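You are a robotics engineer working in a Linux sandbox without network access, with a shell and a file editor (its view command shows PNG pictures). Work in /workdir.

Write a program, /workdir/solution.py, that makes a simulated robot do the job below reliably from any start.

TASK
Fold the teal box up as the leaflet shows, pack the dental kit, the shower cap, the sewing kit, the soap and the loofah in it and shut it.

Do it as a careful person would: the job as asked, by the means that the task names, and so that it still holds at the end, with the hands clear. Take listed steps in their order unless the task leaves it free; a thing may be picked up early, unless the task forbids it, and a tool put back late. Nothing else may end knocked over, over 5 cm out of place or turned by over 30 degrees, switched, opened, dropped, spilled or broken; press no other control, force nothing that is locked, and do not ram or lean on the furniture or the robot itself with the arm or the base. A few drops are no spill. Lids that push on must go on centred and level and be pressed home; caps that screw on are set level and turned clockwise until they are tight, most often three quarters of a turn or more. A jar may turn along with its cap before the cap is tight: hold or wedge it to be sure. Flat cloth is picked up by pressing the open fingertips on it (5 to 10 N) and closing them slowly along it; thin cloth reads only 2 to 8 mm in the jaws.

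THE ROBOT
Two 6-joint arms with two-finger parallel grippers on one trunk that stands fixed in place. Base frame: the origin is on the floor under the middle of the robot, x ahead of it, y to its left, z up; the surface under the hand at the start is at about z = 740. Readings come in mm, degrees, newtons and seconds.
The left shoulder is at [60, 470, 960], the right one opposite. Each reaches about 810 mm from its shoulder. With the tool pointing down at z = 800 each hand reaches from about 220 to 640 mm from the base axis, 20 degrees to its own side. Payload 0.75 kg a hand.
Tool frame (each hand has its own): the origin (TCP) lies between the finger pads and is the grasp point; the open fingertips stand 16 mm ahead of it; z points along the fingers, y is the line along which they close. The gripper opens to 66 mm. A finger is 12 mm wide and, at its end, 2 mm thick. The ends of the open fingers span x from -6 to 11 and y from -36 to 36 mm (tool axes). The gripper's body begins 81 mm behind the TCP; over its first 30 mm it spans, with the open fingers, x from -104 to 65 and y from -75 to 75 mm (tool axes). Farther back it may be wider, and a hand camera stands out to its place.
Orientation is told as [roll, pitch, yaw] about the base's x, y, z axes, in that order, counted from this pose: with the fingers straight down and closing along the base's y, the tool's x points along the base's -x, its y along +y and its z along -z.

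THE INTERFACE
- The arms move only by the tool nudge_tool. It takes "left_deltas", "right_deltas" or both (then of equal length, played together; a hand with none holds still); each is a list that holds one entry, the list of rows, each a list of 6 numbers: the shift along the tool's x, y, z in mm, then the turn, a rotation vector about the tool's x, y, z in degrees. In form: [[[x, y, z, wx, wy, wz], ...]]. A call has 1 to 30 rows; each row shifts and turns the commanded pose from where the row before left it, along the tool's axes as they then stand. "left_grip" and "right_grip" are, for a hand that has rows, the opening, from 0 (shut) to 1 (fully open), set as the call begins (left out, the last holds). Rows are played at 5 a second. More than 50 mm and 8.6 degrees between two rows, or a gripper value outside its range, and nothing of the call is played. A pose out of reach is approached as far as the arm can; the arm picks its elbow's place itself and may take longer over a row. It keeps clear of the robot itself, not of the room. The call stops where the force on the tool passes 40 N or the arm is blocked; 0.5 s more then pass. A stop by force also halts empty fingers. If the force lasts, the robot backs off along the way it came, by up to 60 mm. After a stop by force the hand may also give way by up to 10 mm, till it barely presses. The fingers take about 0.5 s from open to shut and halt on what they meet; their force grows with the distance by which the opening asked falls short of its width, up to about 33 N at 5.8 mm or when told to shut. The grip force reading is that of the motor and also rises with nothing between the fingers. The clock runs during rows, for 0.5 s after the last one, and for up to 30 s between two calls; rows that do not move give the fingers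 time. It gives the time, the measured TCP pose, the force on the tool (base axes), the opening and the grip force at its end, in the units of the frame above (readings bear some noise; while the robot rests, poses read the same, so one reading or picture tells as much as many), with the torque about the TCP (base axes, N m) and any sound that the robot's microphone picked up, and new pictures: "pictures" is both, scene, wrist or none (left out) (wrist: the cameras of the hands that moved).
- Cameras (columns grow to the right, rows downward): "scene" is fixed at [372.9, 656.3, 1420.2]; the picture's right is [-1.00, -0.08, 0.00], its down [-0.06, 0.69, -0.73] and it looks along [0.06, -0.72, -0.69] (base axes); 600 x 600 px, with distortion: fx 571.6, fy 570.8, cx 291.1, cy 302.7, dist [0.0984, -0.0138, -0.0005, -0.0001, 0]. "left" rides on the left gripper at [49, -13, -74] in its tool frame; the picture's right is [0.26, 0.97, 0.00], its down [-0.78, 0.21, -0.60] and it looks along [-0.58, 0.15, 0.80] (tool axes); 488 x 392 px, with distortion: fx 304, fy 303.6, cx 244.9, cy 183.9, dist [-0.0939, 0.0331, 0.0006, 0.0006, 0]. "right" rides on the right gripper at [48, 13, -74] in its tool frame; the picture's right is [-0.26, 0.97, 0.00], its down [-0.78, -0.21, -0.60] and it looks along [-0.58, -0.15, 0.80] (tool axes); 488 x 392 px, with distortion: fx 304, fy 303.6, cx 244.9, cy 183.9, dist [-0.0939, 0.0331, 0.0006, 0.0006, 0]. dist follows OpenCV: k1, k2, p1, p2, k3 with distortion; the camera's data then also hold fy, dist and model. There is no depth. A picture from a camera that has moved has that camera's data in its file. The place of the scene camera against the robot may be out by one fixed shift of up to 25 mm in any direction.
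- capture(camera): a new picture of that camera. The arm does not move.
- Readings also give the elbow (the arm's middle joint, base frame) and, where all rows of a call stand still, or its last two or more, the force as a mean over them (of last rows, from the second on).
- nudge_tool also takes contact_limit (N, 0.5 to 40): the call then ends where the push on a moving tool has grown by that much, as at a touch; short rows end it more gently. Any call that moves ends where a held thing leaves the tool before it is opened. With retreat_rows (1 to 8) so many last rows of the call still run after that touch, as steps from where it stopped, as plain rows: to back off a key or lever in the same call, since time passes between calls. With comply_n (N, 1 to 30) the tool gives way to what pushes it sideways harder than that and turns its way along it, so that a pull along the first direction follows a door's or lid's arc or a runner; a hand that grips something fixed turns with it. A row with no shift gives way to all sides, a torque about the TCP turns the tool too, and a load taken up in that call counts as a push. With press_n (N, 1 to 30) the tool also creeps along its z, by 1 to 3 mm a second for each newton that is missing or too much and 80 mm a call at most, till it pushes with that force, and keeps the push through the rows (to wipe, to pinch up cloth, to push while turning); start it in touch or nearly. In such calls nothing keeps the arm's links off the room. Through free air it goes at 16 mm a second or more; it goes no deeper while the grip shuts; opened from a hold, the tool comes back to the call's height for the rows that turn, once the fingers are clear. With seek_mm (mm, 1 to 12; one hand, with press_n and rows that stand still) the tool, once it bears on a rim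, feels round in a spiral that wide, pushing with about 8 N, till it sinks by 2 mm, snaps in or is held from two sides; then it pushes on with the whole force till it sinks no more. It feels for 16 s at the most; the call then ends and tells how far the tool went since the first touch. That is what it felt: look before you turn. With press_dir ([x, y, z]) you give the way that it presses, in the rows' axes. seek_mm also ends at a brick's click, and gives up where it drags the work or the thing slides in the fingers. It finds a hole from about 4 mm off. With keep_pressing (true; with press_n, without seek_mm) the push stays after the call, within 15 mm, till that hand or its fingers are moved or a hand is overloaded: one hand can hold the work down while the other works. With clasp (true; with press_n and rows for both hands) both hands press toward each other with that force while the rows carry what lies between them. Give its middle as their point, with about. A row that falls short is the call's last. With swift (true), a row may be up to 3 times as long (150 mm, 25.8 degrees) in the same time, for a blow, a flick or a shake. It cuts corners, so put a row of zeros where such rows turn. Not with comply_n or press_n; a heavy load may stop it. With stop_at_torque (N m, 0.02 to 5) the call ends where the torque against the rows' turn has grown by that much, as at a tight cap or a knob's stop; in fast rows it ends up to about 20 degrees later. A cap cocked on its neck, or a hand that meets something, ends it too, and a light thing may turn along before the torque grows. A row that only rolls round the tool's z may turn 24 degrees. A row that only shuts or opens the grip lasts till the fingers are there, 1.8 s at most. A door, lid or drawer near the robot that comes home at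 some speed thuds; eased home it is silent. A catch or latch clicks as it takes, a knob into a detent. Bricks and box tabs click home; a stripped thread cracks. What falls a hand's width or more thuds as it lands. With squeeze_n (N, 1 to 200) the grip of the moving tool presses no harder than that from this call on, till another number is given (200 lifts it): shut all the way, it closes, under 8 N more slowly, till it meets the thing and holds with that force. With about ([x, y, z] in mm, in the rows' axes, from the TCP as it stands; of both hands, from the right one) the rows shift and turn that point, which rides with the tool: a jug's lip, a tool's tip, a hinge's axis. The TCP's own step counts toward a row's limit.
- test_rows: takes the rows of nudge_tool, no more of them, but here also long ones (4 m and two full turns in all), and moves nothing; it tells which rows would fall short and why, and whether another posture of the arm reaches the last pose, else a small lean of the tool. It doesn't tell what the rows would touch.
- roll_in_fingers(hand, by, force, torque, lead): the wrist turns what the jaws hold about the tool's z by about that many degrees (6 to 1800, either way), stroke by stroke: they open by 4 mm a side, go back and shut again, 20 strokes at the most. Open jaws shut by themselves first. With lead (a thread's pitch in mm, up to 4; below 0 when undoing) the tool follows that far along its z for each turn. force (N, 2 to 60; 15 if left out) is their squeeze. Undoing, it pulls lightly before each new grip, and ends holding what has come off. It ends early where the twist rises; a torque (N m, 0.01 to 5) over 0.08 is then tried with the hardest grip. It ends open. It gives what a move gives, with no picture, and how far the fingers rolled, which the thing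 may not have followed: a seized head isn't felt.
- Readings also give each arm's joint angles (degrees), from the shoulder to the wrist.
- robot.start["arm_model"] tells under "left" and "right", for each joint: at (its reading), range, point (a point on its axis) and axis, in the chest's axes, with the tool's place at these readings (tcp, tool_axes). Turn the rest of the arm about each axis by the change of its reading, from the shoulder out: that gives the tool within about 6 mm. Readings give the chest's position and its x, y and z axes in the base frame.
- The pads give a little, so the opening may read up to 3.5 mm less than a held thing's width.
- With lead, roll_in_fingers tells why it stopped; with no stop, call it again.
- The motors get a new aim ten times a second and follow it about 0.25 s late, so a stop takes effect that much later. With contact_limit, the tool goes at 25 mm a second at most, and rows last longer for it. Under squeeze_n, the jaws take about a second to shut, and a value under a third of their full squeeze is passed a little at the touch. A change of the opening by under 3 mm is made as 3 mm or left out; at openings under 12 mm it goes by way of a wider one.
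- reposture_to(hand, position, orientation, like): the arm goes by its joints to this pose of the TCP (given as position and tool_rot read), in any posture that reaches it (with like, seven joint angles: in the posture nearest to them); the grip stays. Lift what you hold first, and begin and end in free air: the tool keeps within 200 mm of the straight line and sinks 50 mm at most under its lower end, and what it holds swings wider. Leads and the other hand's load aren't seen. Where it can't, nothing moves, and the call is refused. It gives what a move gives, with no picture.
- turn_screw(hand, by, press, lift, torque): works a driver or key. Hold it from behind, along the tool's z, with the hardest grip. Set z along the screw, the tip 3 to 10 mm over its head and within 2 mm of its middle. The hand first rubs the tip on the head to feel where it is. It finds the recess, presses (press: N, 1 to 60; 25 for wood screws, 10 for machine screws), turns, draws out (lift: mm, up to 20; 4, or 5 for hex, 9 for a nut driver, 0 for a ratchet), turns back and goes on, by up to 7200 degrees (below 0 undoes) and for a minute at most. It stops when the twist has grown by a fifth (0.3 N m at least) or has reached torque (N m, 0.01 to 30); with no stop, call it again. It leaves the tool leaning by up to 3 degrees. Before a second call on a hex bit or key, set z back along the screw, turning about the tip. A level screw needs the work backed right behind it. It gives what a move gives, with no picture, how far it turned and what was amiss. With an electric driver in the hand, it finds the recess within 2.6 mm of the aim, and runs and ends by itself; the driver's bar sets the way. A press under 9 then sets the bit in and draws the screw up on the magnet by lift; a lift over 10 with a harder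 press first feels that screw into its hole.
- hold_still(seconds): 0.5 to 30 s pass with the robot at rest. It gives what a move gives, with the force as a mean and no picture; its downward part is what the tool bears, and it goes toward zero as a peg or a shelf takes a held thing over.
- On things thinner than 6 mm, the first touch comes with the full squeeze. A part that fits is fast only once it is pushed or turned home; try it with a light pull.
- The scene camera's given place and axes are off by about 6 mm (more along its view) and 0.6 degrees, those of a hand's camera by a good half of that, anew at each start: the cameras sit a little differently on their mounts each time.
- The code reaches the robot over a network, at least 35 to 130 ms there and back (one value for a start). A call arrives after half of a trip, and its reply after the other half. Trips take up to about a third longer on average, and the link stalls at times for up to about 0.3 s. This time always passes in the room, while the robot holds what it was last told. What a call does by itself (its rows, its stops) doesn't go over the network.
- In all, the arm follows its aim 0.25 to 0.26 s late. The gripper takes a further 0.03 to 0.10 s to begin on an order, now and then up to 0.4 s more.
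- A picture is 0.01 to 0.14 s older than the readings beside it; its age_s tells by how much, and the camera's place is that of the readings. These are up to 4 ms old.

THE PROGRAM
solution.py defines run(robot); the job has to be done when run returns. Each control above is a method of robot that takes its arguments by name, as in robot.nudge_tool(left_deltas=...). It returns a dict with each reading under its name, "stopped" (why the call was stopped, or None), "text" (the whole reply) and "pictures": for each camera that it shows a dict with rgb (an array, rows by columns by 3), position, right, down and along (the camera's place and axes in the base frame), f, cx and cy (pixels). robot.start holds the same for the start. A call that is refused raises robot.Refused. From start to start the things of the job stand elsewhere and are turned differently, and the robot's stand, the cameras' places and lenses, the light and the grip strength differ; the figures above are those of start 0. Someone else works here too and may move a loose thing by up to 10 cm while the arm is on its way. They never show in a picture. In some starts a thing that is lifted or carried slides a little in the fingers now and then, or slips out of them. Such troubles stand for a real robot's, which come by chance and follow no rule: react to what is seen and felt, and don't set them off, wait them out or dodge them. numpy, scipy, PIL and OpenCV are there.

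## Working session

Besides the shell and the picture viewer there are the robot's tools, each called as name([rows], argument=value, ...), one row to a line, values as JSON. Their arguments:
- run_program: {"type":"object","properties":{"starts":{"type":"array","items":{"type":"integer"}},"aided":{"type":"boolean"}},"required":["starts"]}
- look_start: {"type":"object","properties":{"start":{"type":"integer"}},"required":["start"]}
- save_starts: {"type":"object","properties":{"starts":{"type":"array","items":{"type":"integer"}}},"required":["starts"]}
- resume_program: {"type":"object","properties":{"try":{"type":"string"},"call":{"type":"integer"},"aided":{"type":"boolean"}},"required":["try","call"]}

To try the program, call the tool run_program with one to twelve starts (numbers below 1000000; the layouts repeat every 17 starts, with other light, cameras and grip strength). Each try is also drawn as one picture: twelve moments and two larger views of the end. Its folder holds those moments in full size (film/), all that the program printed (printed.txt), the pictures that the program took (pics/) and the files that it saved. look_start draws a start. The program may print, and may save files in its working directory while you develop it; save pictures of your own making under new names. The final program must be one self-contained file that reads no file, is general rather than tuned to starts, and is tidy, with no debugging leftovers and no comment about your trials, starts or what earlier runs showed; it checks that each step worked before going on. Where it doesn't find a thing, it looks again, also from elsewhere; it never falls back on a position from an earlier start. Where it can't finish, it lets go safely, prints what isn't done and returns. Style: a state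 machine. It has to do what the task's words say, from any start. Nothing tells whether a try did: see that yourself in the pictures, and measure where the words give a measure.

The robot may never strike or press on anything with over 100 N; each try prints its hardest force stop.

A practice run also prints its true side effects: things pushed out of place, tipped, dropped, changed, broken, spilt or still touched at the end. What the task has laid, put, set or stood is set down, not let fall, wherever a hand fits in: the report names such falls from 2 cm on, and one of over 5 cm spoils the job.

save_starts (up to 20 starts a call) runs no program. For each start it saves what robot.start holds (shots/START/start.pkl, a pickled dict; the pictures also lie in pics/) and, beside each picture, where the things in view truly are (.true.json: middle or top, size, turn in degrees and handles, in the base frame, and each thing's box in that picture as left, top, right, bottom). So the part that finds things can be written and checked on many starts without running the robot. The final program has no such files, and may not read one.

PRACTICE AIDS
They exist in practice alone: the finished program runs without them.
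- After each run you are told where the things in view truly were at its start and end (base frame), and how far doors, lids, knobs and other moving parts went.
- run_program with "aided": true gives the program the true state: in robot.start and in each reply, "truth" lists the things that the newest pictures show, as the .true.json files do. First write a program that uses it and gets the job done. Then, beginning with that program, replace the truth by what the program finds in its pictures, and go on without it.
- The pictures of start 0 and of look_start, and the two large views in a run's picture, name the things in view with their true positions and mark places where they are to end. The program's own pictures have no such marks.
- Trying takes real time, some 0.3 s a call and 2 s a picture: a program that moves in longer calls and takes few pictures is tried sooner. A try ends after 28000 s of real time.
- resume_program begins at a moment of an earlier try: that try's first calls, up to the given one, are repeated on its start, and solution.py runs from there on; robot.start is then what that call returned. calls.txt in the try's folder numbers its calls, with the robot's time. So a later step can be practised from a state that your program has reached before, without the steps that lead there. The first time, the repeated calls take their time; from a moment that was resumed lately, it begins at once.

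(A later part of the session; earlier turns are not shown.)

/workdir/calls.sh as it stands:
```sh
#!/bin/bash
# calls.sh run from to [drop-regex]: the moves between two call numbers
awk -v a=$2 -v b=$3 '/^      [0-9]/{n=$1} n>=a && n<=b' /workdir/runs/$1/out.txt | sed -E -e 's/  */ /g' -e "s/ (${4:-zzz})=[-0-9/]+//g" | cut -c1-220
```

```bash
cd /workdir && cat src/p6*
```

```text
# ------------------------------------------------------------------ planning

SIDES = ['right', 'left']
EARS = [f'{side}_{end}_ear' for end in ('front', 'back') for side in SIDES]
TRAY = SIDES + EARS + ['front', 'top', 'inner']
LID_PARTS = ['right_wing', 'left_wing', 'flap']
STAGES = [SIDES, EARS, ['front'], ['inner'], ['tabs'], ['back'], LID_PARTS]
WALL_TOP, STANDING = 54.1, 65
ENOUGH, AMPLE = 12, 20
SHUT_HAND = hand_balls(0)[hand_balls(0)[:, 2] < 0]

Stroke = namedtuple('Stroke', 'frame moves flip cost')
Plan = namedtuple('Plan', 'score margin hand stroke hold')


def varied(costs, failures):
    """Costs shaken up after failures, so that another choice is made."""
    return costs + np.random.default_rng(failures).uniform(0, 6 * min(failures, 2), costs.shape)


def poses_of(stroke):
    return stroke.frame @ np.array([M for m in stroke.moves for M in m.poses]) @ rot('z', stroke.flip)


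def key_poses(stroke):
    """A few poses of a stroke, so that the hand is always near one of them."""
    poses, chosen = poses_of(stroke), [0]
    balls = placed(HULL, poses)[0]
    far = norm(balls[:, None] - balls).max(-1)
    while len(chosen) < 14:
        chosen.append(far[chosen].min(0).argmax())
    return poses[sorted(chosen)]


def pressing(spots, tilts):
    """Poses in which the shut fingers stand on these spots, with the spot and the tilt of each."""
    turns = np.r_[grid([0], [0], range(0, 360, 90)), grid(range(0, 360, 45), tilts, range(0, 360, 90))]
    heading, tilt, spin = np.tile(turns, (len(spots), 1)).T
    spots = np.repeat(spots, len(turns), 0)
    return shift(*spots.T) @ shift(z=5 * sind(tilt)) @ rot('z', heading) @ rot('y', tilt) @ rot('z', spin) @ shift(z=TIP) @ DOWN, spots, tilt


def snagging(poses):
    """Whether fingers in these poses lie so flat that their thin ends would catch in the card."""
    return abs(poses[..., 2, 1]) > .6


def slippery(poses):
    """Whether fingers that stand in these poses touch with their smooth flank instead of their pads."""
    return poses[..., 2, 0] < -.4


def poking(poses, normal):
    """Whether fingers that push along the normal in these poses touch with their smooth ends."""
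    return poses[..., :3, 2] @ normal > .2


def places_of(rows):
    """The frames of footprints at rows of x, y and yaw."""
    return shift(rows[..., 0], rows[..., 1], TABLE) @ rot('z', rows[..., 2])


def tipping(state, tilt):
    """The states of the box while it is rocked about its back crease to this tilt."""
    return [BOX.state(state, tilt=t) for t in np.linspace(state[4], tilt, int(np.ceil(abs(tilt - state[4]) / 4)) + 1)]


def wall_grips(state):
    """Poses that pinch a standing wall of the box, in the frame of its base, each with a cost."""
    walls = [(side, 0, state[BOX.index(side)]) for side in SIDES if state[BOX.index(side)] > STANDING]
    if state[BOX.index('top')] > 80:
        walls.append(('front', -3.4, 90))
    level = BOX.state(unplaced(state), tilt=0)
    grips = [(BOX.crease(level, wall) @ rot('y', 90 - angle) @ pad(u, v, 30, roll=roll, point=MID) @ rot('z', flip),
              abs(v) / 25 + abs(roll) / 10 + 5 * (wall == 'front'))
             for wall, u, angle in walls for v, roll, flip in grid((-45, 0, 45), range(-45, 46, 15), (0, 180))]
    lid = BOX.blocks(level, TRAY + ['base'])
    return [(pose, cost) for pose, cost in grips if gap(placed(hand_balls(36), pose @ shift(z=np.array([0, -30, -60]))), lid).min() > 3]


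class Step:
    """One fold of the box in this state: the strokes that make it, and where the other hand may hold the box down.

    All is given in the frame of the box's footprint.
    """

    def __init__(self, name, state):
        self.name = name
        self.before = BOX.state(unplaced(state), tilt=state[BOX.index('back')] * (name in LID_PARTS + ['back']))
        self.strokes, self.spots, self.press, self.tilts = [], None, 0, (20, 35, 50)
        self.swept, self.failures, self.share, self.tolerance = [], [], .8, 6
        kind = ('side' if name in SIDES else 'ear' if name in EARS else 'lid_part' if name in LID_PARTS else name)
        self.after = BOX.state(self.before, **getattr(self, 'design_' + kind)())
        self.states = [self.before, *self.swept, self.after]
        self.keys = np.array([key_poses(stroke) for stroke in self.strokes])
        self.cost = np.array([[s.cost] for s in self.strokes], float)
        self.pair = 99 + 0 * self.cost
        if self.press:
            self.choose_holds()

    def vary(self, failures, slips):
        """Has what has failed tried in another way, and a hand that has slipped off the front wall stand farther in."""
        self.cost = varied(self.cost, failures)
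        if self.name == 'shut':
            self.holds = shift(y=min(slips, 3)) @ self.holds

    def angle(self, part):
        return self.before[BOX.index(part)]

    def achieved(self, state, lenient):
        """Whether the box in this state shows the fold."""
        def angle(*parts):
            return sum(state[BOX.index(part)] for part in parts)

        if self.name in ('inner', 'tabs'):
            return angle('front') > 78 and angle('top', 'inner') > 160
        if self.name == 'shut':
            return angle('back', 'lid') > 174 and angle('flap') > 80
        least = {'front': 12, 'back': 24, 'flap': 40}.get(self.name, 85.5 if self.name in SIDES and not lenient else 80)
        return angle(self.name) > least and (self.name != 'front' or angle('top', 'inner') > 48)

    def add(self, frame, moves, cost=0):
        self.strokes += [Stroke(frame, moves, flip, cost) for flip in (0, 180)]

    def sweep(self, part, passed, failed):
        self.swept += [BOX.state(self.before, **{part: a}) for a in passed]
        self.failures += [BOX.state(self.before, **{part: a}) for a in failed]

    def design_side(self):
        crease = BOX.crease(self.before, self.name)
        for v, s, lean in itertools.product((-58, 0, 58), (1, -1), (7, 22)):
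            self.add(crease @ shift(y=v - 6 * s), bend(51.5, 42, self.angle(self.name), 166, 15, s, lean), abs(v) / 30 + lean / 5)
        self.spots, self.press = grid(range(-60, 61, 30), (-110, -60, -30, 0, 30, 60, 110), [3]), 22
        self.sweep(self.name, (45, 125, 165), range(0, 80, 12))
        return {self.name: 88, self.name + '_front_ear': -36, self.name + '_back_ear': -36}

    def design_ear(self):
        x, y = BOX.hinges[BOX.names.index(self.name)][:2, 3]
        turn = np.sign(x * y)
        for tilt in (0, 12):
            self.add(shift(x, y) @ rot('z', 0 if x > 0 else 180), twist_ear(self.angle(self.name), turn, tilt), tilt / 6)
        self.spots, self.press = grid((-75, -35, 0, 35, 75), (-178, -155, -115, -55, -20, 20, 55, 115, 160, 200), [3]), 15
        self.sweep(self.name, (30, 160), range(-40, 60, 15))
        return {self.name: 90}

    def design_front(self):
        for v, s in itertools.product((-12, 0, 12), (1, -1)):
            moves = raise_front(self.angle('front'), self.angle('top') + self.angle('inner'), s)
            self.add(BOX.crease(self.before, 'front') @ shift(y=v - 6 * s), moves, abs(v) / 8)
        self.spots, self.press = grid(range(-60, 61, 20), (0, 20, 40, 55), [3]), 20
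        self.swept = [BOX.state(self.before, front=60, top=45, inner=20)]
        self.failures = [BOX.state(self.before, front=f, top=t, inner=t) for f in (0, 25) for t in (0, 12, 25, 40) if f + t < 65]
        return dict(front=29, top=45, inner=20)

    def design_inner(self):
        for v, roll in itertools.product((-10, 0, 10), (-12, 0, 12)):
            self.add(BOX.crease(self.before, 'front') @ shift(y=v), roll_over(self.angle('front'), roll), abs(v) / 6 + abs(roll) / 4)
        self.spots, self.press = grid(range(-60, 61, 20), (15, 35, 55), [3]), 16
        self.swept = [BOX.state(self.before, front=88, top=45, inner=20)]
        self.failures = [BOX.state(self.before, front=f, top=t, inner=t) for f in (20, 45, 65, 80) for t in (33, 52, 70)]
        return dict(dict.fromkeys(TRAY, 90), top=82, inner=97)

    def design_tabs(self):
        for v, roll in itertools.product((-20, 0, 20), (-20, 0, 20)):
            self.add(BOX.crease(self.before, 'front') @ shift(y=v), press_home(v, roll), abs(v) / 10 + abs(roll) / 4)
        self.failures = [BOX.state(self.before, front=f, top=50, inner=55) for f in (45, 60, 80)]
        return dict.fromkeys(TRAY, 90)

    def design_back(self):
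        def tipped(*angles):
            return [BOX.state(self.before, back=a, tilt=a) for a in angles]

        crease = BOX.crease(tipped(0)[0], 'back')
        for v, lean, roll in itertools.product((-35, 0, 35), (15, 40), (-25, 0, 25)):
            self.add(crease @ shift(y=v), tip_up(max(0, self.angle('back')), lean, roll), abs(v) / 20 + abs(roll) / 8 + lean / 20)
        self.spots, self.press, self.tilts = grid((-18, 0, 18), (108, 116), [3]), 20, (35, 50)
        self.swept, self.failures = tipped(25, 70, 92), tipped(0, 12, 24, 48) + [BOX.state(self.before, back=45, tilt=0)]
        return dict(back=36, tilt=36)

    def design_lid_part(self):
        self.before[BOX.index('lid')] = 0
        top, offsets = (105, (-45, 0, 45)) if self.name == 'flap' else (172, (-20, 0, 20))
        for v, s, lean in itertools.product(offsets, (1, -1), (7, 22)):
            self.add(BOX.crease(self.before, self.name) @ shift(y=v), bend(43.3, 32, self.angle(self.name), top, 9, s, lean), abs(v) / 30 + lean / 5)
        self.spots, self.press = grid(range(-60, 61, 30), (195, 220, 250, 275) + (110, 160) * (self.name != 'flap'), [3]), 20
        self.sweep(self.name, (45, 90, top), range(0, int(at_rest(top)) - 10, 12))
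        return {self.name: at_rest(top)}

    def design_shut(self):
        for v, roll in itertools.product((-45, -15, 15, 45), (-24, -12, 0, 12, 24)):
            moves = shut_lid(self.angle('back'), self.angle('lid'), self.angle('flap'), roll)
            self.add(BOX.crease(self.before, 'back') @ shift(y=v), moves, abs(v) / 30 + abs(roll) / 5)
        self.spots, self.press, self.tilts = grid(range(-45, 46, 15), [-78.5], [WALL_TOP]), 18, (50, 62)
        self.share, self.tolerance = .45, 1.3
        self.swept = [BOX.state(self.before, back=90, lid=a, flap=f) for a, f in ((0, 58), (30, 58), (56, 58), (66, 90), (80, 90))]
        self.failures = [BOX.state(self.before, back=b, lid=a, flap=90 if a + b > 160 else 58) for b in (47, 70, 88) for a in range(0, 85, 10)]
        self.failures += [BOX.state(self.before, back=b, lid=0, flap=58) for b in (12, 22, 32)]
        if self.angle('back') + self.angle('lid') > 160:
            self.before[BOX.index('flap')] = 90
        return dict(back=90, lid=90, flap=90, right_wing=92, left_wing=92)

    def within_reach(self, places):
        """A quick test of places for the box: whether the wrists could be near enough to the shoulders."""
        def near(hand, poses):
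            wrists = poses[..., :3, 3] - HAND * poses[..., :3, 2]
            shoulders = np.einsum('nji,nj->ni', places[:, :3, :3], SHOULDER[hand] - places[:, :3, 3])
            return np.any([(norm(shoulders[:, None] - w) < 592).all(1) for w in wrists], 0)

        return np.any([near(hand, self.keys) & (near(other, self.holds[::3, None]) if self.press else True) for hand, other in OTHER.items()], 0)

    def choose_holds(self):
        """Keeps the poses of the holding hand that are clear of the card and of the working hand."""
        holds, spots, tilt = pressing(self.spots, self.tilts)
        card = [block for s in self.states[:-1] for block in BOX.blocks(s)]
        clear = gap(placed(SHUT_HAND, holds), card + [(shift(z=-500), TABLE_TOP[1])]) >= 3
        clear &= ~snagging(holds)
        holds, spots, tilt = holds[clear], spots[clear], tilt[clear]
        hull, radii = placed(HULL, holds)
        pair = np.array([np.min([apart(placed(HULL, M), (hull, radii)) for M in keys], 0) for keys in self.keys])
        offside = np.array([abs(apply(inv(s.frame), spots)[:, 1]) for s in self.strokes]) * (self.name not in EARS)
        pair[offside > (62 if self.name == 'shut' else 90)] = -99
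        used = pair.max(0) >= ENOUGH
        self.holds, self.spots, self.pair = holds[used], spots[used], pair[:, used]
        self.cost = self.cost + (tilt / 7 + offside / 8 + 10 * slippery(holds))[:, used]


class Chart:
    """The places to which the box in this state can slide, as rows of x, y and yaw, with the ways there."""

    def __init__(self, room, state):
        self.room, self.state, self.walled = room, state, max(state[BOX.index(side)] for side in SIDES) > STANDING
        here = state[[0, 1, 3]]
        cells = grid(range(-30, 31), range(-45, 46), range(-30, 31) if self.walled else [0])
        rows = here + cells * [16, 16, 6]
        reached = np.min([norm(rows[:, :2] - at[:2]) for at in SHOULDER.values()], 0) < 760
        cells = cells[reached & (rows[:, 0] > min(230, here[0] - 1)) & (abs(rows[:, 1] - 60) < max(330, abs(here[1] - 60) + 1)) | ~cells.any(1)]
        cells = cells[np.argsort(norm(cells), kind='stable')]
        clear = room.fits(state, places_of(here + cells * [16, 16, 6]))
        free = clear >= min(6, clear[0] - 2)
        self.rows = here + cells[free] * [16, 16, 6]
        i, j = cKDTree(cells[free]).query_pairs(1.8, output_type='ndarray').T
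        lengths = norm((self.rows[i] - self.rows[j]) * [1, 1, 2]) * (1 + 6 / np.clip(clear[free][j], 2, 30))
        graph = csr_matrix((lengths, (i, j)), shape=(len(self.rows),) * 2)
        self.far, self.before = csgraph.dijkstra(graph, False, 0, return_predecessors=True)

    def way(self, k):
        """The states of the box along a smooth way to a place."""
        way = [k]
        while way[-1]:
            way.append(self.before[way[-1]])
        way = self.rows[way[::-1]]
        for _ in range(30 * (len(way) > 2)):
            smooth = (way[:-2] + way[1:-1] + way[2:]) / 3
            ok = self.room.fits(self.state, places_of(smooth)) >= np.minimum(self.room.fits(self.state, places_of(way[1:-1])), 16)
            way[1:-1][ok] = smooth[ok]
        return [BOX.state(self.state, x=x, y=y, yaw=yaw) for x, y, yaw in way]


class Room:
    """The table with what stands on it; tells where the box may lie and how the hands can work on it."""

    def __init__(self, desk, leaflet, offsets):
        self.desk, self.board, self.offsets, self.missteps = stand(desk), [], offsets, 0
        behind = walls(self.desk, {0: DESK[0] - 10, 90: DESK[1] - 10, -90: DESK[1] - 10})
        self.fixtures = leaflet_blocks(stand(leaflet), 10) + [wall for wall in behind if gap((np.array([*SHOULDER.values()]), 600), [wall]) < 0]

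    def inside(self, points):
        """How far points lie within the table's edges."""
        return (DESK - abs(apply(inv(self.desk), points)[..., :2])).min(-1)

    def fits(self, state, places):
        """The room (mm) around the box in this state when its footprint is at these places."""
        if len(places) > 2000:
            return np.concatenate([self.fits(state, part) for part in np.array_split(places, len(places) // 1000)])
        frames = BOX.frames(unplaced(state))
        rim, corners = BOX.rim_points(frames)[::7], BOX.corners(frames)
        raised = np.r_[rim[rim[:, 2] > 12], corners[corners[:, 2] > 12]]
        room = gap((apply(places, rim), 0), self.fixtures + self.board + [COLUMN])
        if len(raised):
            room = np.minimum(room, gap((apply(places, raised), 0), [DECK]))
        middle = (0, 200 if state[4] > 20 else 0, 0)
        return np.minimum(room, self.inside(apply(places, [middle])[..., 0, :]) - 50)

    def free(self, hand, poses, opening=OPEN, board=True, sunk=0):
        """The room left to a hand at work, which keeps off the board too unless it works there."""
        room = reach(hand, poses, self.offsets[hand], sunk)
        near = room > 0
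        balls = arm_balls(hand, poses[near], hand_balls(opening))
        room[near] = np.minimum(room[near], gap(balls, self.fixtures + self.board * board) + 4)
        return room

    def plan(self, step, place, least=ENOUGH, thorough=True):
        """The best way to do a step with the box at this place, if there is one."""
        keys, plans = place @ step.keys, []
        tips = apply(keys, [OUTER, INNER])
        footed = np.where(tips[..., 2] < TABLE + 6, self.inside(tips) - 15, 99).min((1, 2))
        for hand, other in OTHER.items():
            margin = np.minimum(np.minimum(self.free(hand, keys).min(1) * unbroken(hand, keys), footed)[:, None], step.pair)
            if step.press:
                margin[:, (margin.max(0) < least) | (self.inside(apply(place, step.spots)) < 25)] = -99
                used = margin.max(0) >= least
                margin[:, used] = np.minimum(margin[:, used], self.free(other, place @ step.holds[used], 0, sunk=12))
            score = np.where(margin < least, -np.inf, np.minimum(margin, 28) - step.cost)
            for k in np.argsort(-score, axis=None)[:30 if thorough else 1]:
                i, j = np.unravel_index(k, score.shape)
                if score[i, j] == -np.inf:
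                    break
                hold, m = step.holds[j] if step.press else None, min(margin[i, j], 28)
                if step.press and thorough:
                    m = min(m, apart(arm_balls(hand, keys[i]), arm_balls(other, place @ hold)).min())
                if m >= least:
                    plans.append(Plan(m - step.cost[i, j], m, hand, step.strokes[i], hold))
        return max(plans, key=lambda p: p.score, default=None)

    def roomy(self, states, chart):
        """The numbers of the places on a chart where these states of the box fit, shuffled, each with a value."""
        places = places_of(chart.rows)
        clear = np.where(np.isfinite(chart.far), 30., 0)
        for s in states:
            ok = clear >= ENOUGH
            clear[ok] = np.minimum(clear[ok], self.fits(s, places[ok]))
        fitting = np.random.default_rng(0).permutation(np.flatnonzero(clear >= ENOUGH))
        return fitting, (clear / 3 - chart.far / 35)[fitting]

    def workplaces(self, step, chart):
        """Values and numbers of places on a chart where a step can be done."""
        places, rated = places_of(chart.rows), []
        fitting, values = self.roomy(step.states[::-1], chart)
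        near = step.within_reach(places[fitting])
        for k, value in zip(fitting[near][:2000], values[near]):
            plan = len(rated) < 120 and self.plan(step, places[k], AMPLE - 4, False)
            if plan:
                rated.append((value + 2 * plan.score, k))
        return [(value, k) for value, k in sorted(rated, reverse=True)[:60] if self.plan(step, places[k], AMPLE - 4)]

    def ranked(self, rated, steps, chart):
        """The numbers of rated places, the best first: those where as many of these steps as may be can follow."""
        def worth(value, k):
            plans = (self.suits(step, places_of(chart.rows[k]), AMPLE - 4, False) for step in steps)
            return value + sum(6 + plan.score / 3 for plan in itertools.takewhile(bool, plans))

        return [k for _, k in sorted(rated, key=lambda pair: -worth(*pair))]

    def suits(self, step, place, least=ENOUGH, thorough=True):
        """Like plan, where the box also has room for the step."""
        if min(self.fits(s, place[None])[0] for s in step.states) >= least - 8:
            return self.plan(step, place, least, thorough)

    def best_hand(self, paths, costs, opening, board=True, hands=HANDS):
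        """The hand and the number of the path that it can follow best, if there is any."""
        margins = np.array([self.free(hand, paths, opening, board).min(1) * unbroken(hand, paths) for hand in hands])
        score = np.where(margins >= ENOUGH, np.minimum(margins, 28) - costs, -np.inf)
        h, k = np.unravel_index(score.argmax(), score.shape)
        return (hands[h], k) if score[h, k] > -np.inf else None

    def legs(self, states):
        """Hands with their paths that pinch a wall and take the box through these states, and the states along each."""
        if not wall_grips(states[0]):
            return None
        grips, costs = map(np.array, zip(*wall_grips(states[0])))
        paths = np.array([BOX.frames(s)[0] for s in states]) @ grips[:, None]
        legs, first = [], 0
        while first < len(states) - 1:
            margins = np.array([self.free(hand, paths[:, first:], 36) for hand in HANDS])
            jumps = np.array([abs(np.diff(ik(hand, paths[:, first:]), axis=1)).max(-1) > 60 for hand in HANDS])
            margins = np.minimum.accumulate(np.where(np.insert(jumps, 0, False, -1), 0, margins), -1)
            steady = [s[4] in (states[0][4], states[-1][4]) for s in states[first:]]
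            ends = np.flatnonzero((margins >= ENOUGH + 2).any((0, 1)) & steady)
            if not ends.any() or len(legs) == 4:
                return None
            h, k = np.unravel_index(np.argmax(np.minimum(margins[..., ends[-1]], 28) - costs - 99 * (margins[..., ends[-1]] < ENOUGH)), margins.shape[:2])
            legs.append((HANDS[h], paths[k, first:first + ends[-1] + 1], states[first:first + ends[-1] + 1]))
            first += ends[-1]
        return legs

    def slide(self, spots, way, blocks, drawback, hands=HANDS):
        """The path for a hand that sets its shut fingers on one of the spots, clear of the blocks, and follows a way of motions."""
        poses, spots, tilt = pressing(spots, (15, 30, 42, 52))
        if max(reach(hand, way[[0, -1]] @ poses[:, None], self.offsets[hand]).min(1).max() for hand in hands) < ENOUGH:
            return None
        clear = np.min([gap(placed(hand_balls(0), shift(z=z) @ poses), blocks) for z in (0, 15, 30)], 0)
        cost = varied(tilt / 6 + norm(spots - spots.mean(0)) / 25 - np.minimum(clear, 18) + drawback(poses), self.missteps)
        usable = (clear > 3) & (gap(placed(SHUT_HAND, poses), [TABLE_TOP]) > 2) & (cost < 50)
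        paths = way @ poses[usable, None]
        best = usable.any() and self.best_hand(paths[:, ::max(1, len(way) // 4)], cost[usable], 0, False, hands)
        return {best[0]: paths[best[1]]} if best else None

    def shove(self, shape, state, heading, distance, blocks, turn=0, slack=0, height=0):
        """The path for a hand that pushes a cuboid by its side: in line with its middle, or so far aside that it turns as wanted."""
        way, aside = apply(rot('z', heading), [(1, 0, 0), (0, -1, 0)])
        normals = apply(rot('z', state[3]), [(1, 0, 0), (0, 1, 0), (-1, 0, 0), (0, -1, 0)])
        k = np.argmax(normals @ way / np.tile(shape.size[:2], 2))
        slant = normals[k] @ way
        if slant < cosd(29):
            return None
        gain, slipping = np.degrees(np.expm1(distance / 170) / 100), 8 if slack or slant > cosd(12) else 99
        extra = 5 * (self.missteps % 3)
        for off in [np.clip(turn / gain, -35, 35), 0] + [off for off in (-22, 22, -45, 45) if abs(off * gain - turn) < slack]:
            spot = state[:3] + [0, 0, height] + off * aside - way * (shape.size[k % 2] / 2 + 16 + extra + off * aside @ normals[k]) / slant
            push = self.slide(spot[None], shift(*np.outer(way, np.linspace(0, distance + (11 + extra) / slant, 9))), blocks + shape.blocks(state),
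                              lambda poses: slipping * poking(poses, normals[k]))
            if push:
                return push

    def clasp(self, shape, state, goal, blocks):
        """Paths for both hands that take a cuboid between them, by opposite sides, to another state."""
        way = places_of(np.linspace(state, goal, 9)[:, [0, 1, 3]]) @ inv(stand(state))
        for off, side in itertools.product(np.roll((0, -35, 35, -65, 65, -95, 95), -2 * self.missteps), range(4)):
            frame, (depth, width) = stand(state) @ rot('z', 90 * side), np.roll(shape.size[:2], side) / 2
            paths = {}
            for hand, s in zip(HANDS, (1, -1)):
                if abs(off) < width - 20 and frame[1, 0] > 0 and (paths or s > 0):
                    paths.update(self.slide(apply(frame, [(s * (depth + 18), off, 0)]), way, blocks + shape.blocks(state),
                                            lambda poses: 99 * poking(poses, -s * frame[:3, 0]), [hand]) or {})
            if len(paths) == 2 and apart(*(arm_balls(hand, path) for hand, path in paths.items())).min() > AMPLE + 25:
                return paths
```

```bash
cd /workdir && cat ov.py mont.py; ls runs/094_start133/pics | awk -F_ '$1>=700 && $1<=760' | tr '\n' ' '; ./calls.sh 094_start130 596 628 | cut -c1-200
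```

```text
"""ov.py run call... : the pictures of these calls with the outline of the job saved next after them (or before, with -b)"""
import sys, glob, re, rec, devjob
from tv import *
def job_near(d, c, before=False):
    ns = sorted(int(re.findall(r'job(\d+)', f)[0]) for f in glob.glob(f'/workdir/runs/{d}/job*.pkl'))
    n = next((n for n in ns[::-1] if n <= c), ns[0]) if before else next((n for n in ns if n >= c), ns[-1])
    return pickle.load(open(f'/workdir/runs/{d}/job{n}.pkl', 'rb'))
job_after = job_near
def at(L, c):
    return max(i for i, l in enumerate(L) if l[0] <= c)
def views_at(L, c):
    c = at(L, c)
    r = next(l[3] for l in L[c::-1] if 'left_position' in l[3])
    return [View(k, dict(p, rgb=cv2.imdecode(p['rgb'], 1)), None if k == 'scene' else A(k, r)) for k, p in L[c][3]['pictures'].items()]
def true_box(L, c, like):
    T = {}
    for l in L[:at(L, c) + 1]: T.update({t['name'].replace('teal box ', ''): t for t in l[3].get('truth') or []})
    return BOX.state(like, **{n: T.get(devjob.tname(n, T), {}).get('now', 0) for n in BOX.names[1:]}), T
if __name__ == '__main__':
    before = '-b' in sys.argv; args = [a for a in sys.argv[1:] if a != '-b']
    d = args[0]; L = rec.load(d, False); ims = []
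    for c in map(int, args[1:]):
        J = job_near(d, c, before)
        ims += [draw(J['sight'], v, [(BOX, J['box'])] + [(ITEMS[n], s) for n, s in J['items'].items()]) for v in views_at(L, c)]
    tile(ims, min(3, len(ims)), 1.3 if len(ims) < 4 else 1.1)
import sys
from PIL import Image, ImageDraw
def mont(files, out, cols=3, scale=1.0):
    ims=[Image.open(f).convert('RGB') for f in files]
    w=int(max(i.width for i in ims)*scale); h=int(max(i.height for i in ims)*scale)
    rows=(len(ims)+cols-1)//cols
    W=Image.new('RGB',(w*cols,h*rows))
    for k,(f,i) in enumerate(zip(files,ims)):
        i=i.resize((int(i.width*scale),int(i.height*scale)),Image.LANCZOS)
        ImageDraw.Draw(i).text((4,4),f.split('/')[-1],fill=(255,255,0))
        W.paste(i,((k%cols)*w,(k//cols)*h))
    W.save(out)
if __name__=='__main__':
    mont(sys.argv[3:], 'v/a.png', int(sys.argv[1]), float(sys.argv[2]))
702_right.json 702_right.png 703_scene.json 703_scene.png 709_right.json 709_right.png 710_left.json 710_left.png 711_scene.json 711_scene.png 713_right.json 713_right.png 714_left.json 714_left.png 715_scene.json 715_scene.png 718_right.json 718_right.png 725_right.json 725_right.png 726_scene.json 726_scene.png 732_right.json 732_right.png 733_left.json 733_left.png 734_scene.json 734_scene.png 737_right.json 737_right.png 738_left.json 738_left.png 739_scene.json 739_scene.png 741_left.json 741_left.png 742_right.json 742_right.png 743_scene.json 743_scene.png 748_left.json 748_left.png  598 L[-16 255 173] e[-1 -3 0] F[9 0 -1] g66 R[44 -81 88] e[0 -2 -1] F[2 1 2] g0 330,54,741/-23/0 fr=89 to=90 in=90 fl=60 R=90 rfe=87 rbe=87 rw=97 lw=98
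 602 R[45 -79 68] e[0 0 0] F[-2 -5 4] g0 330,54,741/-23/0 fr=89 to=90 fl=60 R=90 rfe=87 rbe=87 rw=97 L=90 lw=98
 603 R[46 -78 58] e[1 1 -1] F[-3 -4 2] g0 330,54,741/-23/0 fr=89 to=90 fl=60 R=90 rfe=87 rbe=87 rw=97 L=90 lw=98
 604 R[46 -77 56] e[1 1 -3] F[0 -1 22] g0 330,54,741/-23/0 fr=90 to=94 fl=60 R=90 rfe=87 rbe=87 rw=97 L=90 lw=98
 606 L[172 0 172] e[-1 1 -1] F[0 7 -1] g66 R[-164 -61 56] e[1 -1 -3] F[-1 1 22] g0 330,54,741/-23/0 fr=90 to=95 fl=60 R=90 rfe=87 rbe=87 rw=97 L=90 lw=98
 607 L[161 -1 91] e[0 0 -2] F[0 -2 3] g66 R[-164 -61 56] e[1 -1 -3] F[0 0 23] g0 330,54,741/-23/0 fr=90 to=95 ba=34 fl=60 R=90 rfe=87 rbe=87 rw=97 lw=98
 608 L[-140 -1 140] e[1 -1 0] F[7 6 1] g66 R[-164 -61 56] e[1 -1 -3] F[-1 1 24] g0 330,54,742/-23/0 fr=90 to=95 li=52 fl=60 R=90 rfe=90 rbe=90 rw=97 L=90 lw=98
 609 L[-120 2 126] e[1 1 -1] F[-7 -6 0] g66 R[-164 -61 56] e[1 -1 -3] F[-2 2 26] g0 330,54,741/-23/0 fr=90 to=95 ba=88 li=58 fl=67 R=90 rw=97 L=90 lw=98
 610 L[-118 2 116] e[3 2 -1] F[3 7 2] g58 R[-164 -61 56] e[1 -1 -3] F[1 0 25] g0 330,54,741/-23/0 fr=90 to=95 ba=84 li=67 fl=83 R=90 rw=97 L=90 lw=98
 611 L[-117 2 108] e[1 3 -1] F[0 7 2] g50 R[-164 -61 56] e[1 -1 -3] F[2 0 24] g0 330,54,741/-23/0 fr=90 to=95 ba=84 li=69 fl=109 R=90 rw=97 L=90 lw=97
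 612 L[-119 -1 101] e[3 0 -1] F[3 8 2] g50 R[-164 -61 56] e[1 -1 -3] F[3 0 25] g0 330,54,741/-23/0 fr=90 to=95 ba=85 li=70 fl=110 R=90 rw=97 L=90 lw=97
 613 L[-124 -2 90] e[2 -1 -1] F[3 8 1] g50 R[-164 -61 56] e[1 -1 -3] F[3 -1 24] g0 330,54,741/-23/0 fr=90 to=95 ba=86 li=75 fl=109 R=90 rw=96 L=90 lw=97
 614 L[-129 -3 67] e[1 0 0] F[5 9 2] g50 R[-164 -61 56] e[1 -1 -3] F[2 0 26] g0 330,54,741/-23/0 fr=90 to=95 ba=87 li=83 fl=109 R=90 rw=96 L=90 lw=97
 615 L[-136 -9 70] e[4 -7 3] F[-6 -8 2] g66 R[-164 -61 56] e[1 -1 -3] F[0 -1 26] g0 330,54,741/-23/0 fr=90 to=95 ba=87 li=83 fl=99 R=90 rw=96 L=90 lw=97
 616 L[-137 -8 75] e[4 -8 5] F[-2 -6 3] g66 R[-164 -61 56] e[1 -1 -3] F[-1 -1 24] g0 330,54,741/-23/0 fr=90 to=95 ba=87 li=83 fl=99 R=90 rw=96 L=90 lw=97
 617 R[-164 -60 56] e[1 0 -3] F[-4 0 3] g0 330,54,742/-23/0 fr=90 to=95 ba=87 li=84 fl=99 R=90 rw=96 L=90 lw=97
 618 R[-195 -88 142] e[-2 0 -3] F[0 1 -4] g0 329,53,742/-23/0 fr=90 to=95 ba=87 li=84 fl=92 R=90 rw=96 L=90 lw=97
 619 L[-143 -3 67] e[-2 -4 0] F[-6 -7 -1] g66 328,53,742/-23/0 fr=90 to=95 ba=87 li=89 fl=90 R=90 rw=96 L=90 lw=97
 620 L[-143 -3 60] e[-3 -3 1] F[-7 -8 -2] g66 328,53,742/-23/0 fr=90 to=95 ba=88 li=92 fl=87 R=90 rw=96 L=90 lw=97
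 621 L[-143 -3 60] e[-3 -3 1] F[-7 -7 -2] g66 328,53,742/-23/0 fr=90 to=95 ba=88 li=93 fl=87 R=90 rw=96 L=90 lw=97
 622 L[-144 -3 66] e[-3 -3 0] F[0 1 -5] g66 328,53,742/-23/0 fr=90 to=95 ba=88 li=93 fl=87 R=90 rw=96 L=90 lw=97
 623 L[-143 -2 149] e[-3 -3 1] F[-1 0 -4] g66 328,53,742/-23/0 fr=90 to=95 ba=88 li=93 fl=87 R=90 rw=96 L=90 lw=97
 624 L[-92 45 304] e[-2 3 -2] F[7 -2 1] g66 R[-18 -71 273] e[-3 -1 -5] F[4 9 -1] g66 328,53,742/-23/0 fr=90 to=95 li=93 fl=87 R=90 rw=96 L=90 lfe=90 lbe=90 lw=97
 see 628 box [337.5 54.1 -22. 0. ] err [9.5 1.1] 1.0 tilt 0 moved 2 fr=90/90 to=90/95 in=90/84 ba=85/88 li=100/93 fl=90/87 R=90/90 rfe=90/90 rbe=90/90 rw=92/96 L=90/90 lfe=90/90 lbe=90/90 lw=92/97
== 628 t1140 real2082 finish
```

```bash
cd /workdir && ls runs/094_start133/film; grep -n -E '^ *(71[5-9]|72[0-9])' runs/094_start133/calls.txt | cut -c1-250; cd runs/094_start133/pics; python3 ../../../mont.py 3 1 713_right.png 714_left.png 715_scene.png 718_right.png 725_right.png 726_scene.png 2>&1 | tail -1; cd /workdir; python3 mont.py 3 1 runs/094_start133/pics/{713_right,714_left,715_scene,718_right,725_right,726_scene}.png; ls runs/094_start133/pics | tail -3
```

```text
00_0s.png
01_291s.png
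02_573s.png
03_892s.png
04_1038s.png
05_1111s.png
06_1202s.png
07_1256s.png
08_1302s.png
09_1383s.png
10_1417s.png
11_1465s.png
715:715 1225.2 s nudge_tool
716:716 1226.9 s nudge_tool
717:717 1228.2 s nudge_tool
718:718 1228.3 s capture
719:719 1229.1 s nudge_tool
720:720 1230.9 s nudge_tool
721:721 1236.7 s nudge_tool
722:722 1238.7 s nudge_tool
723:723 1239.8 s nudge_tool
724:724 1240.9 s nudge_tool
725:725 1242.4 s nudge_tool
726:726 1243.2 s reposture_to
727:727 1244.2 s nudge_tool
728:728 1246.3 s nudge_tool
729:729 1249.6 s nudge_tool
FileNotFoundError: [Errno 2] No such file or directory: 'v/a.png'
915_left.png
916_scene.json
916_scene.png
```

View /workdir/v/a.png

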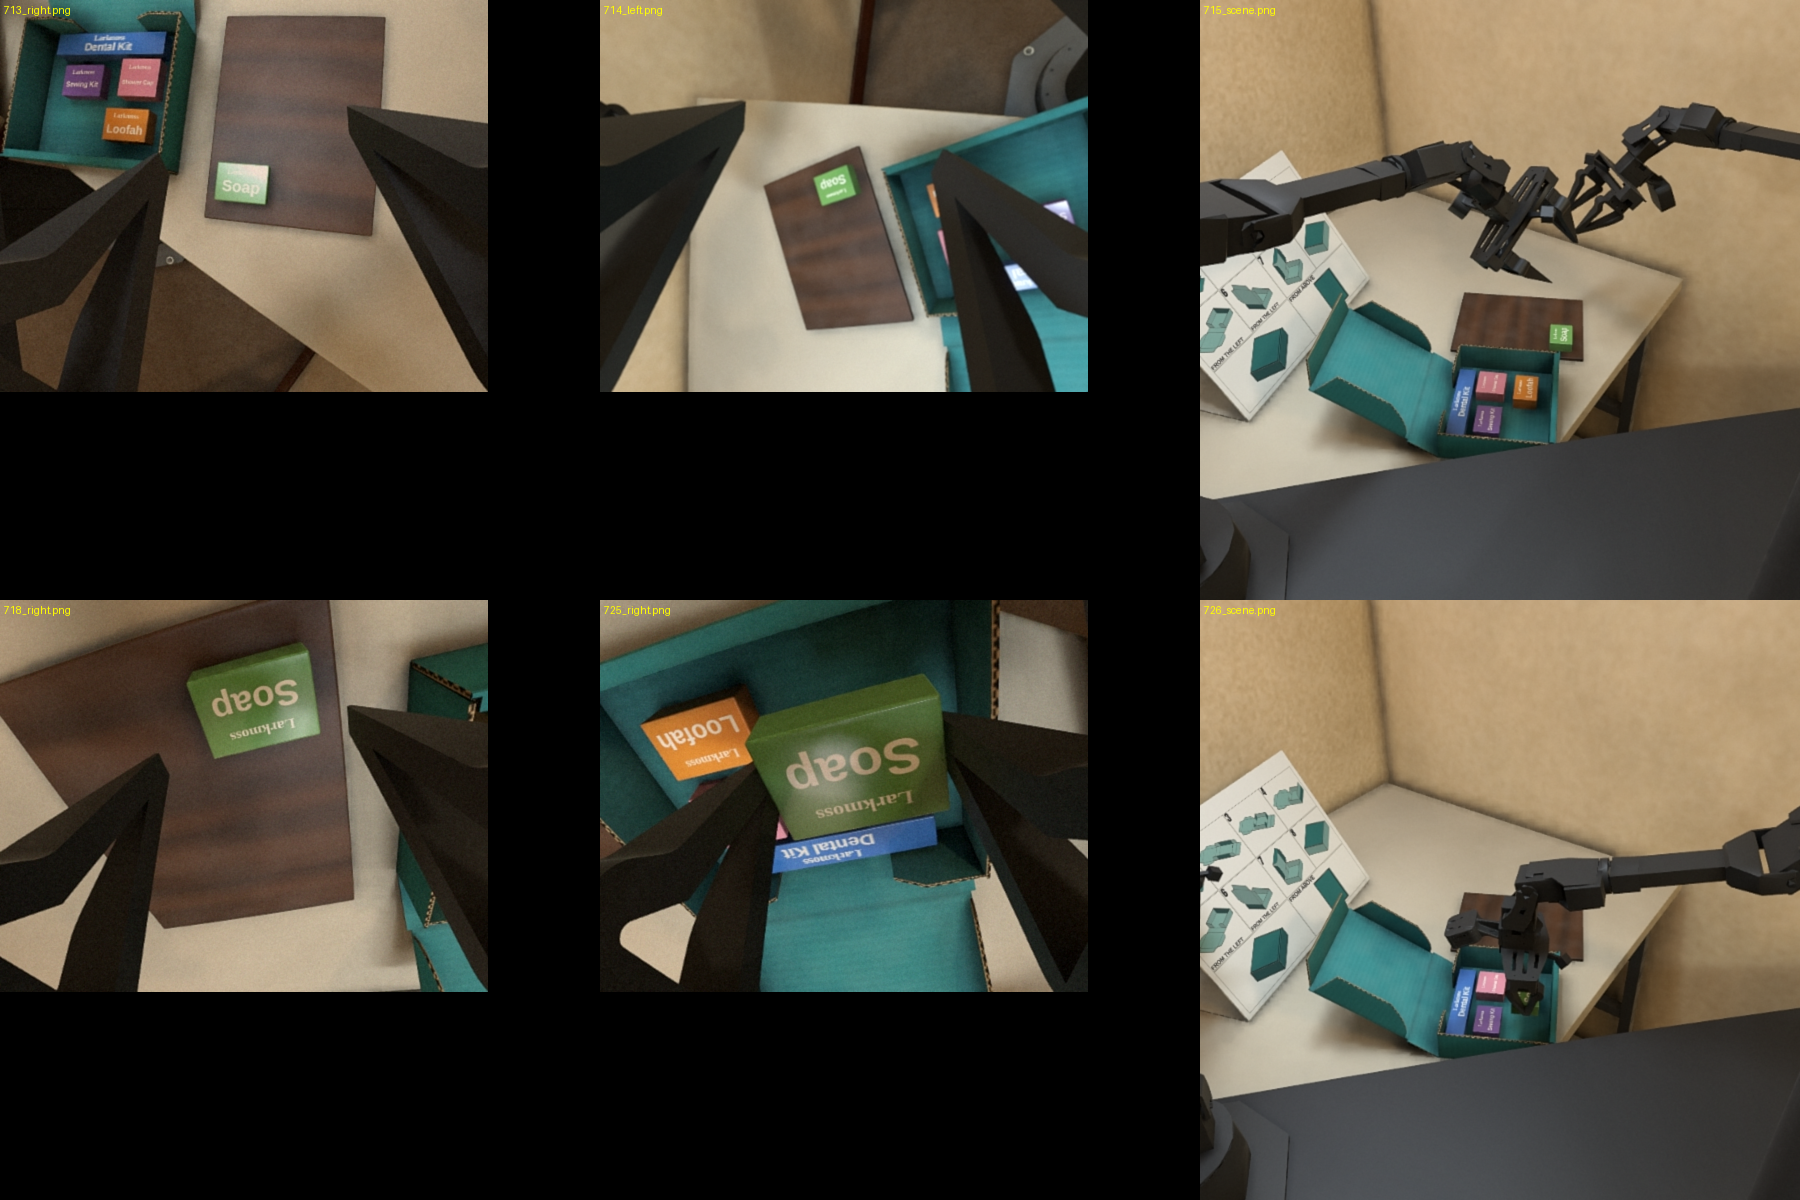

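```bash
cd /workdir && python3 ov.py -b 094_start133 711 712 713 718 730 731 732 
```

```text
(no output)
```

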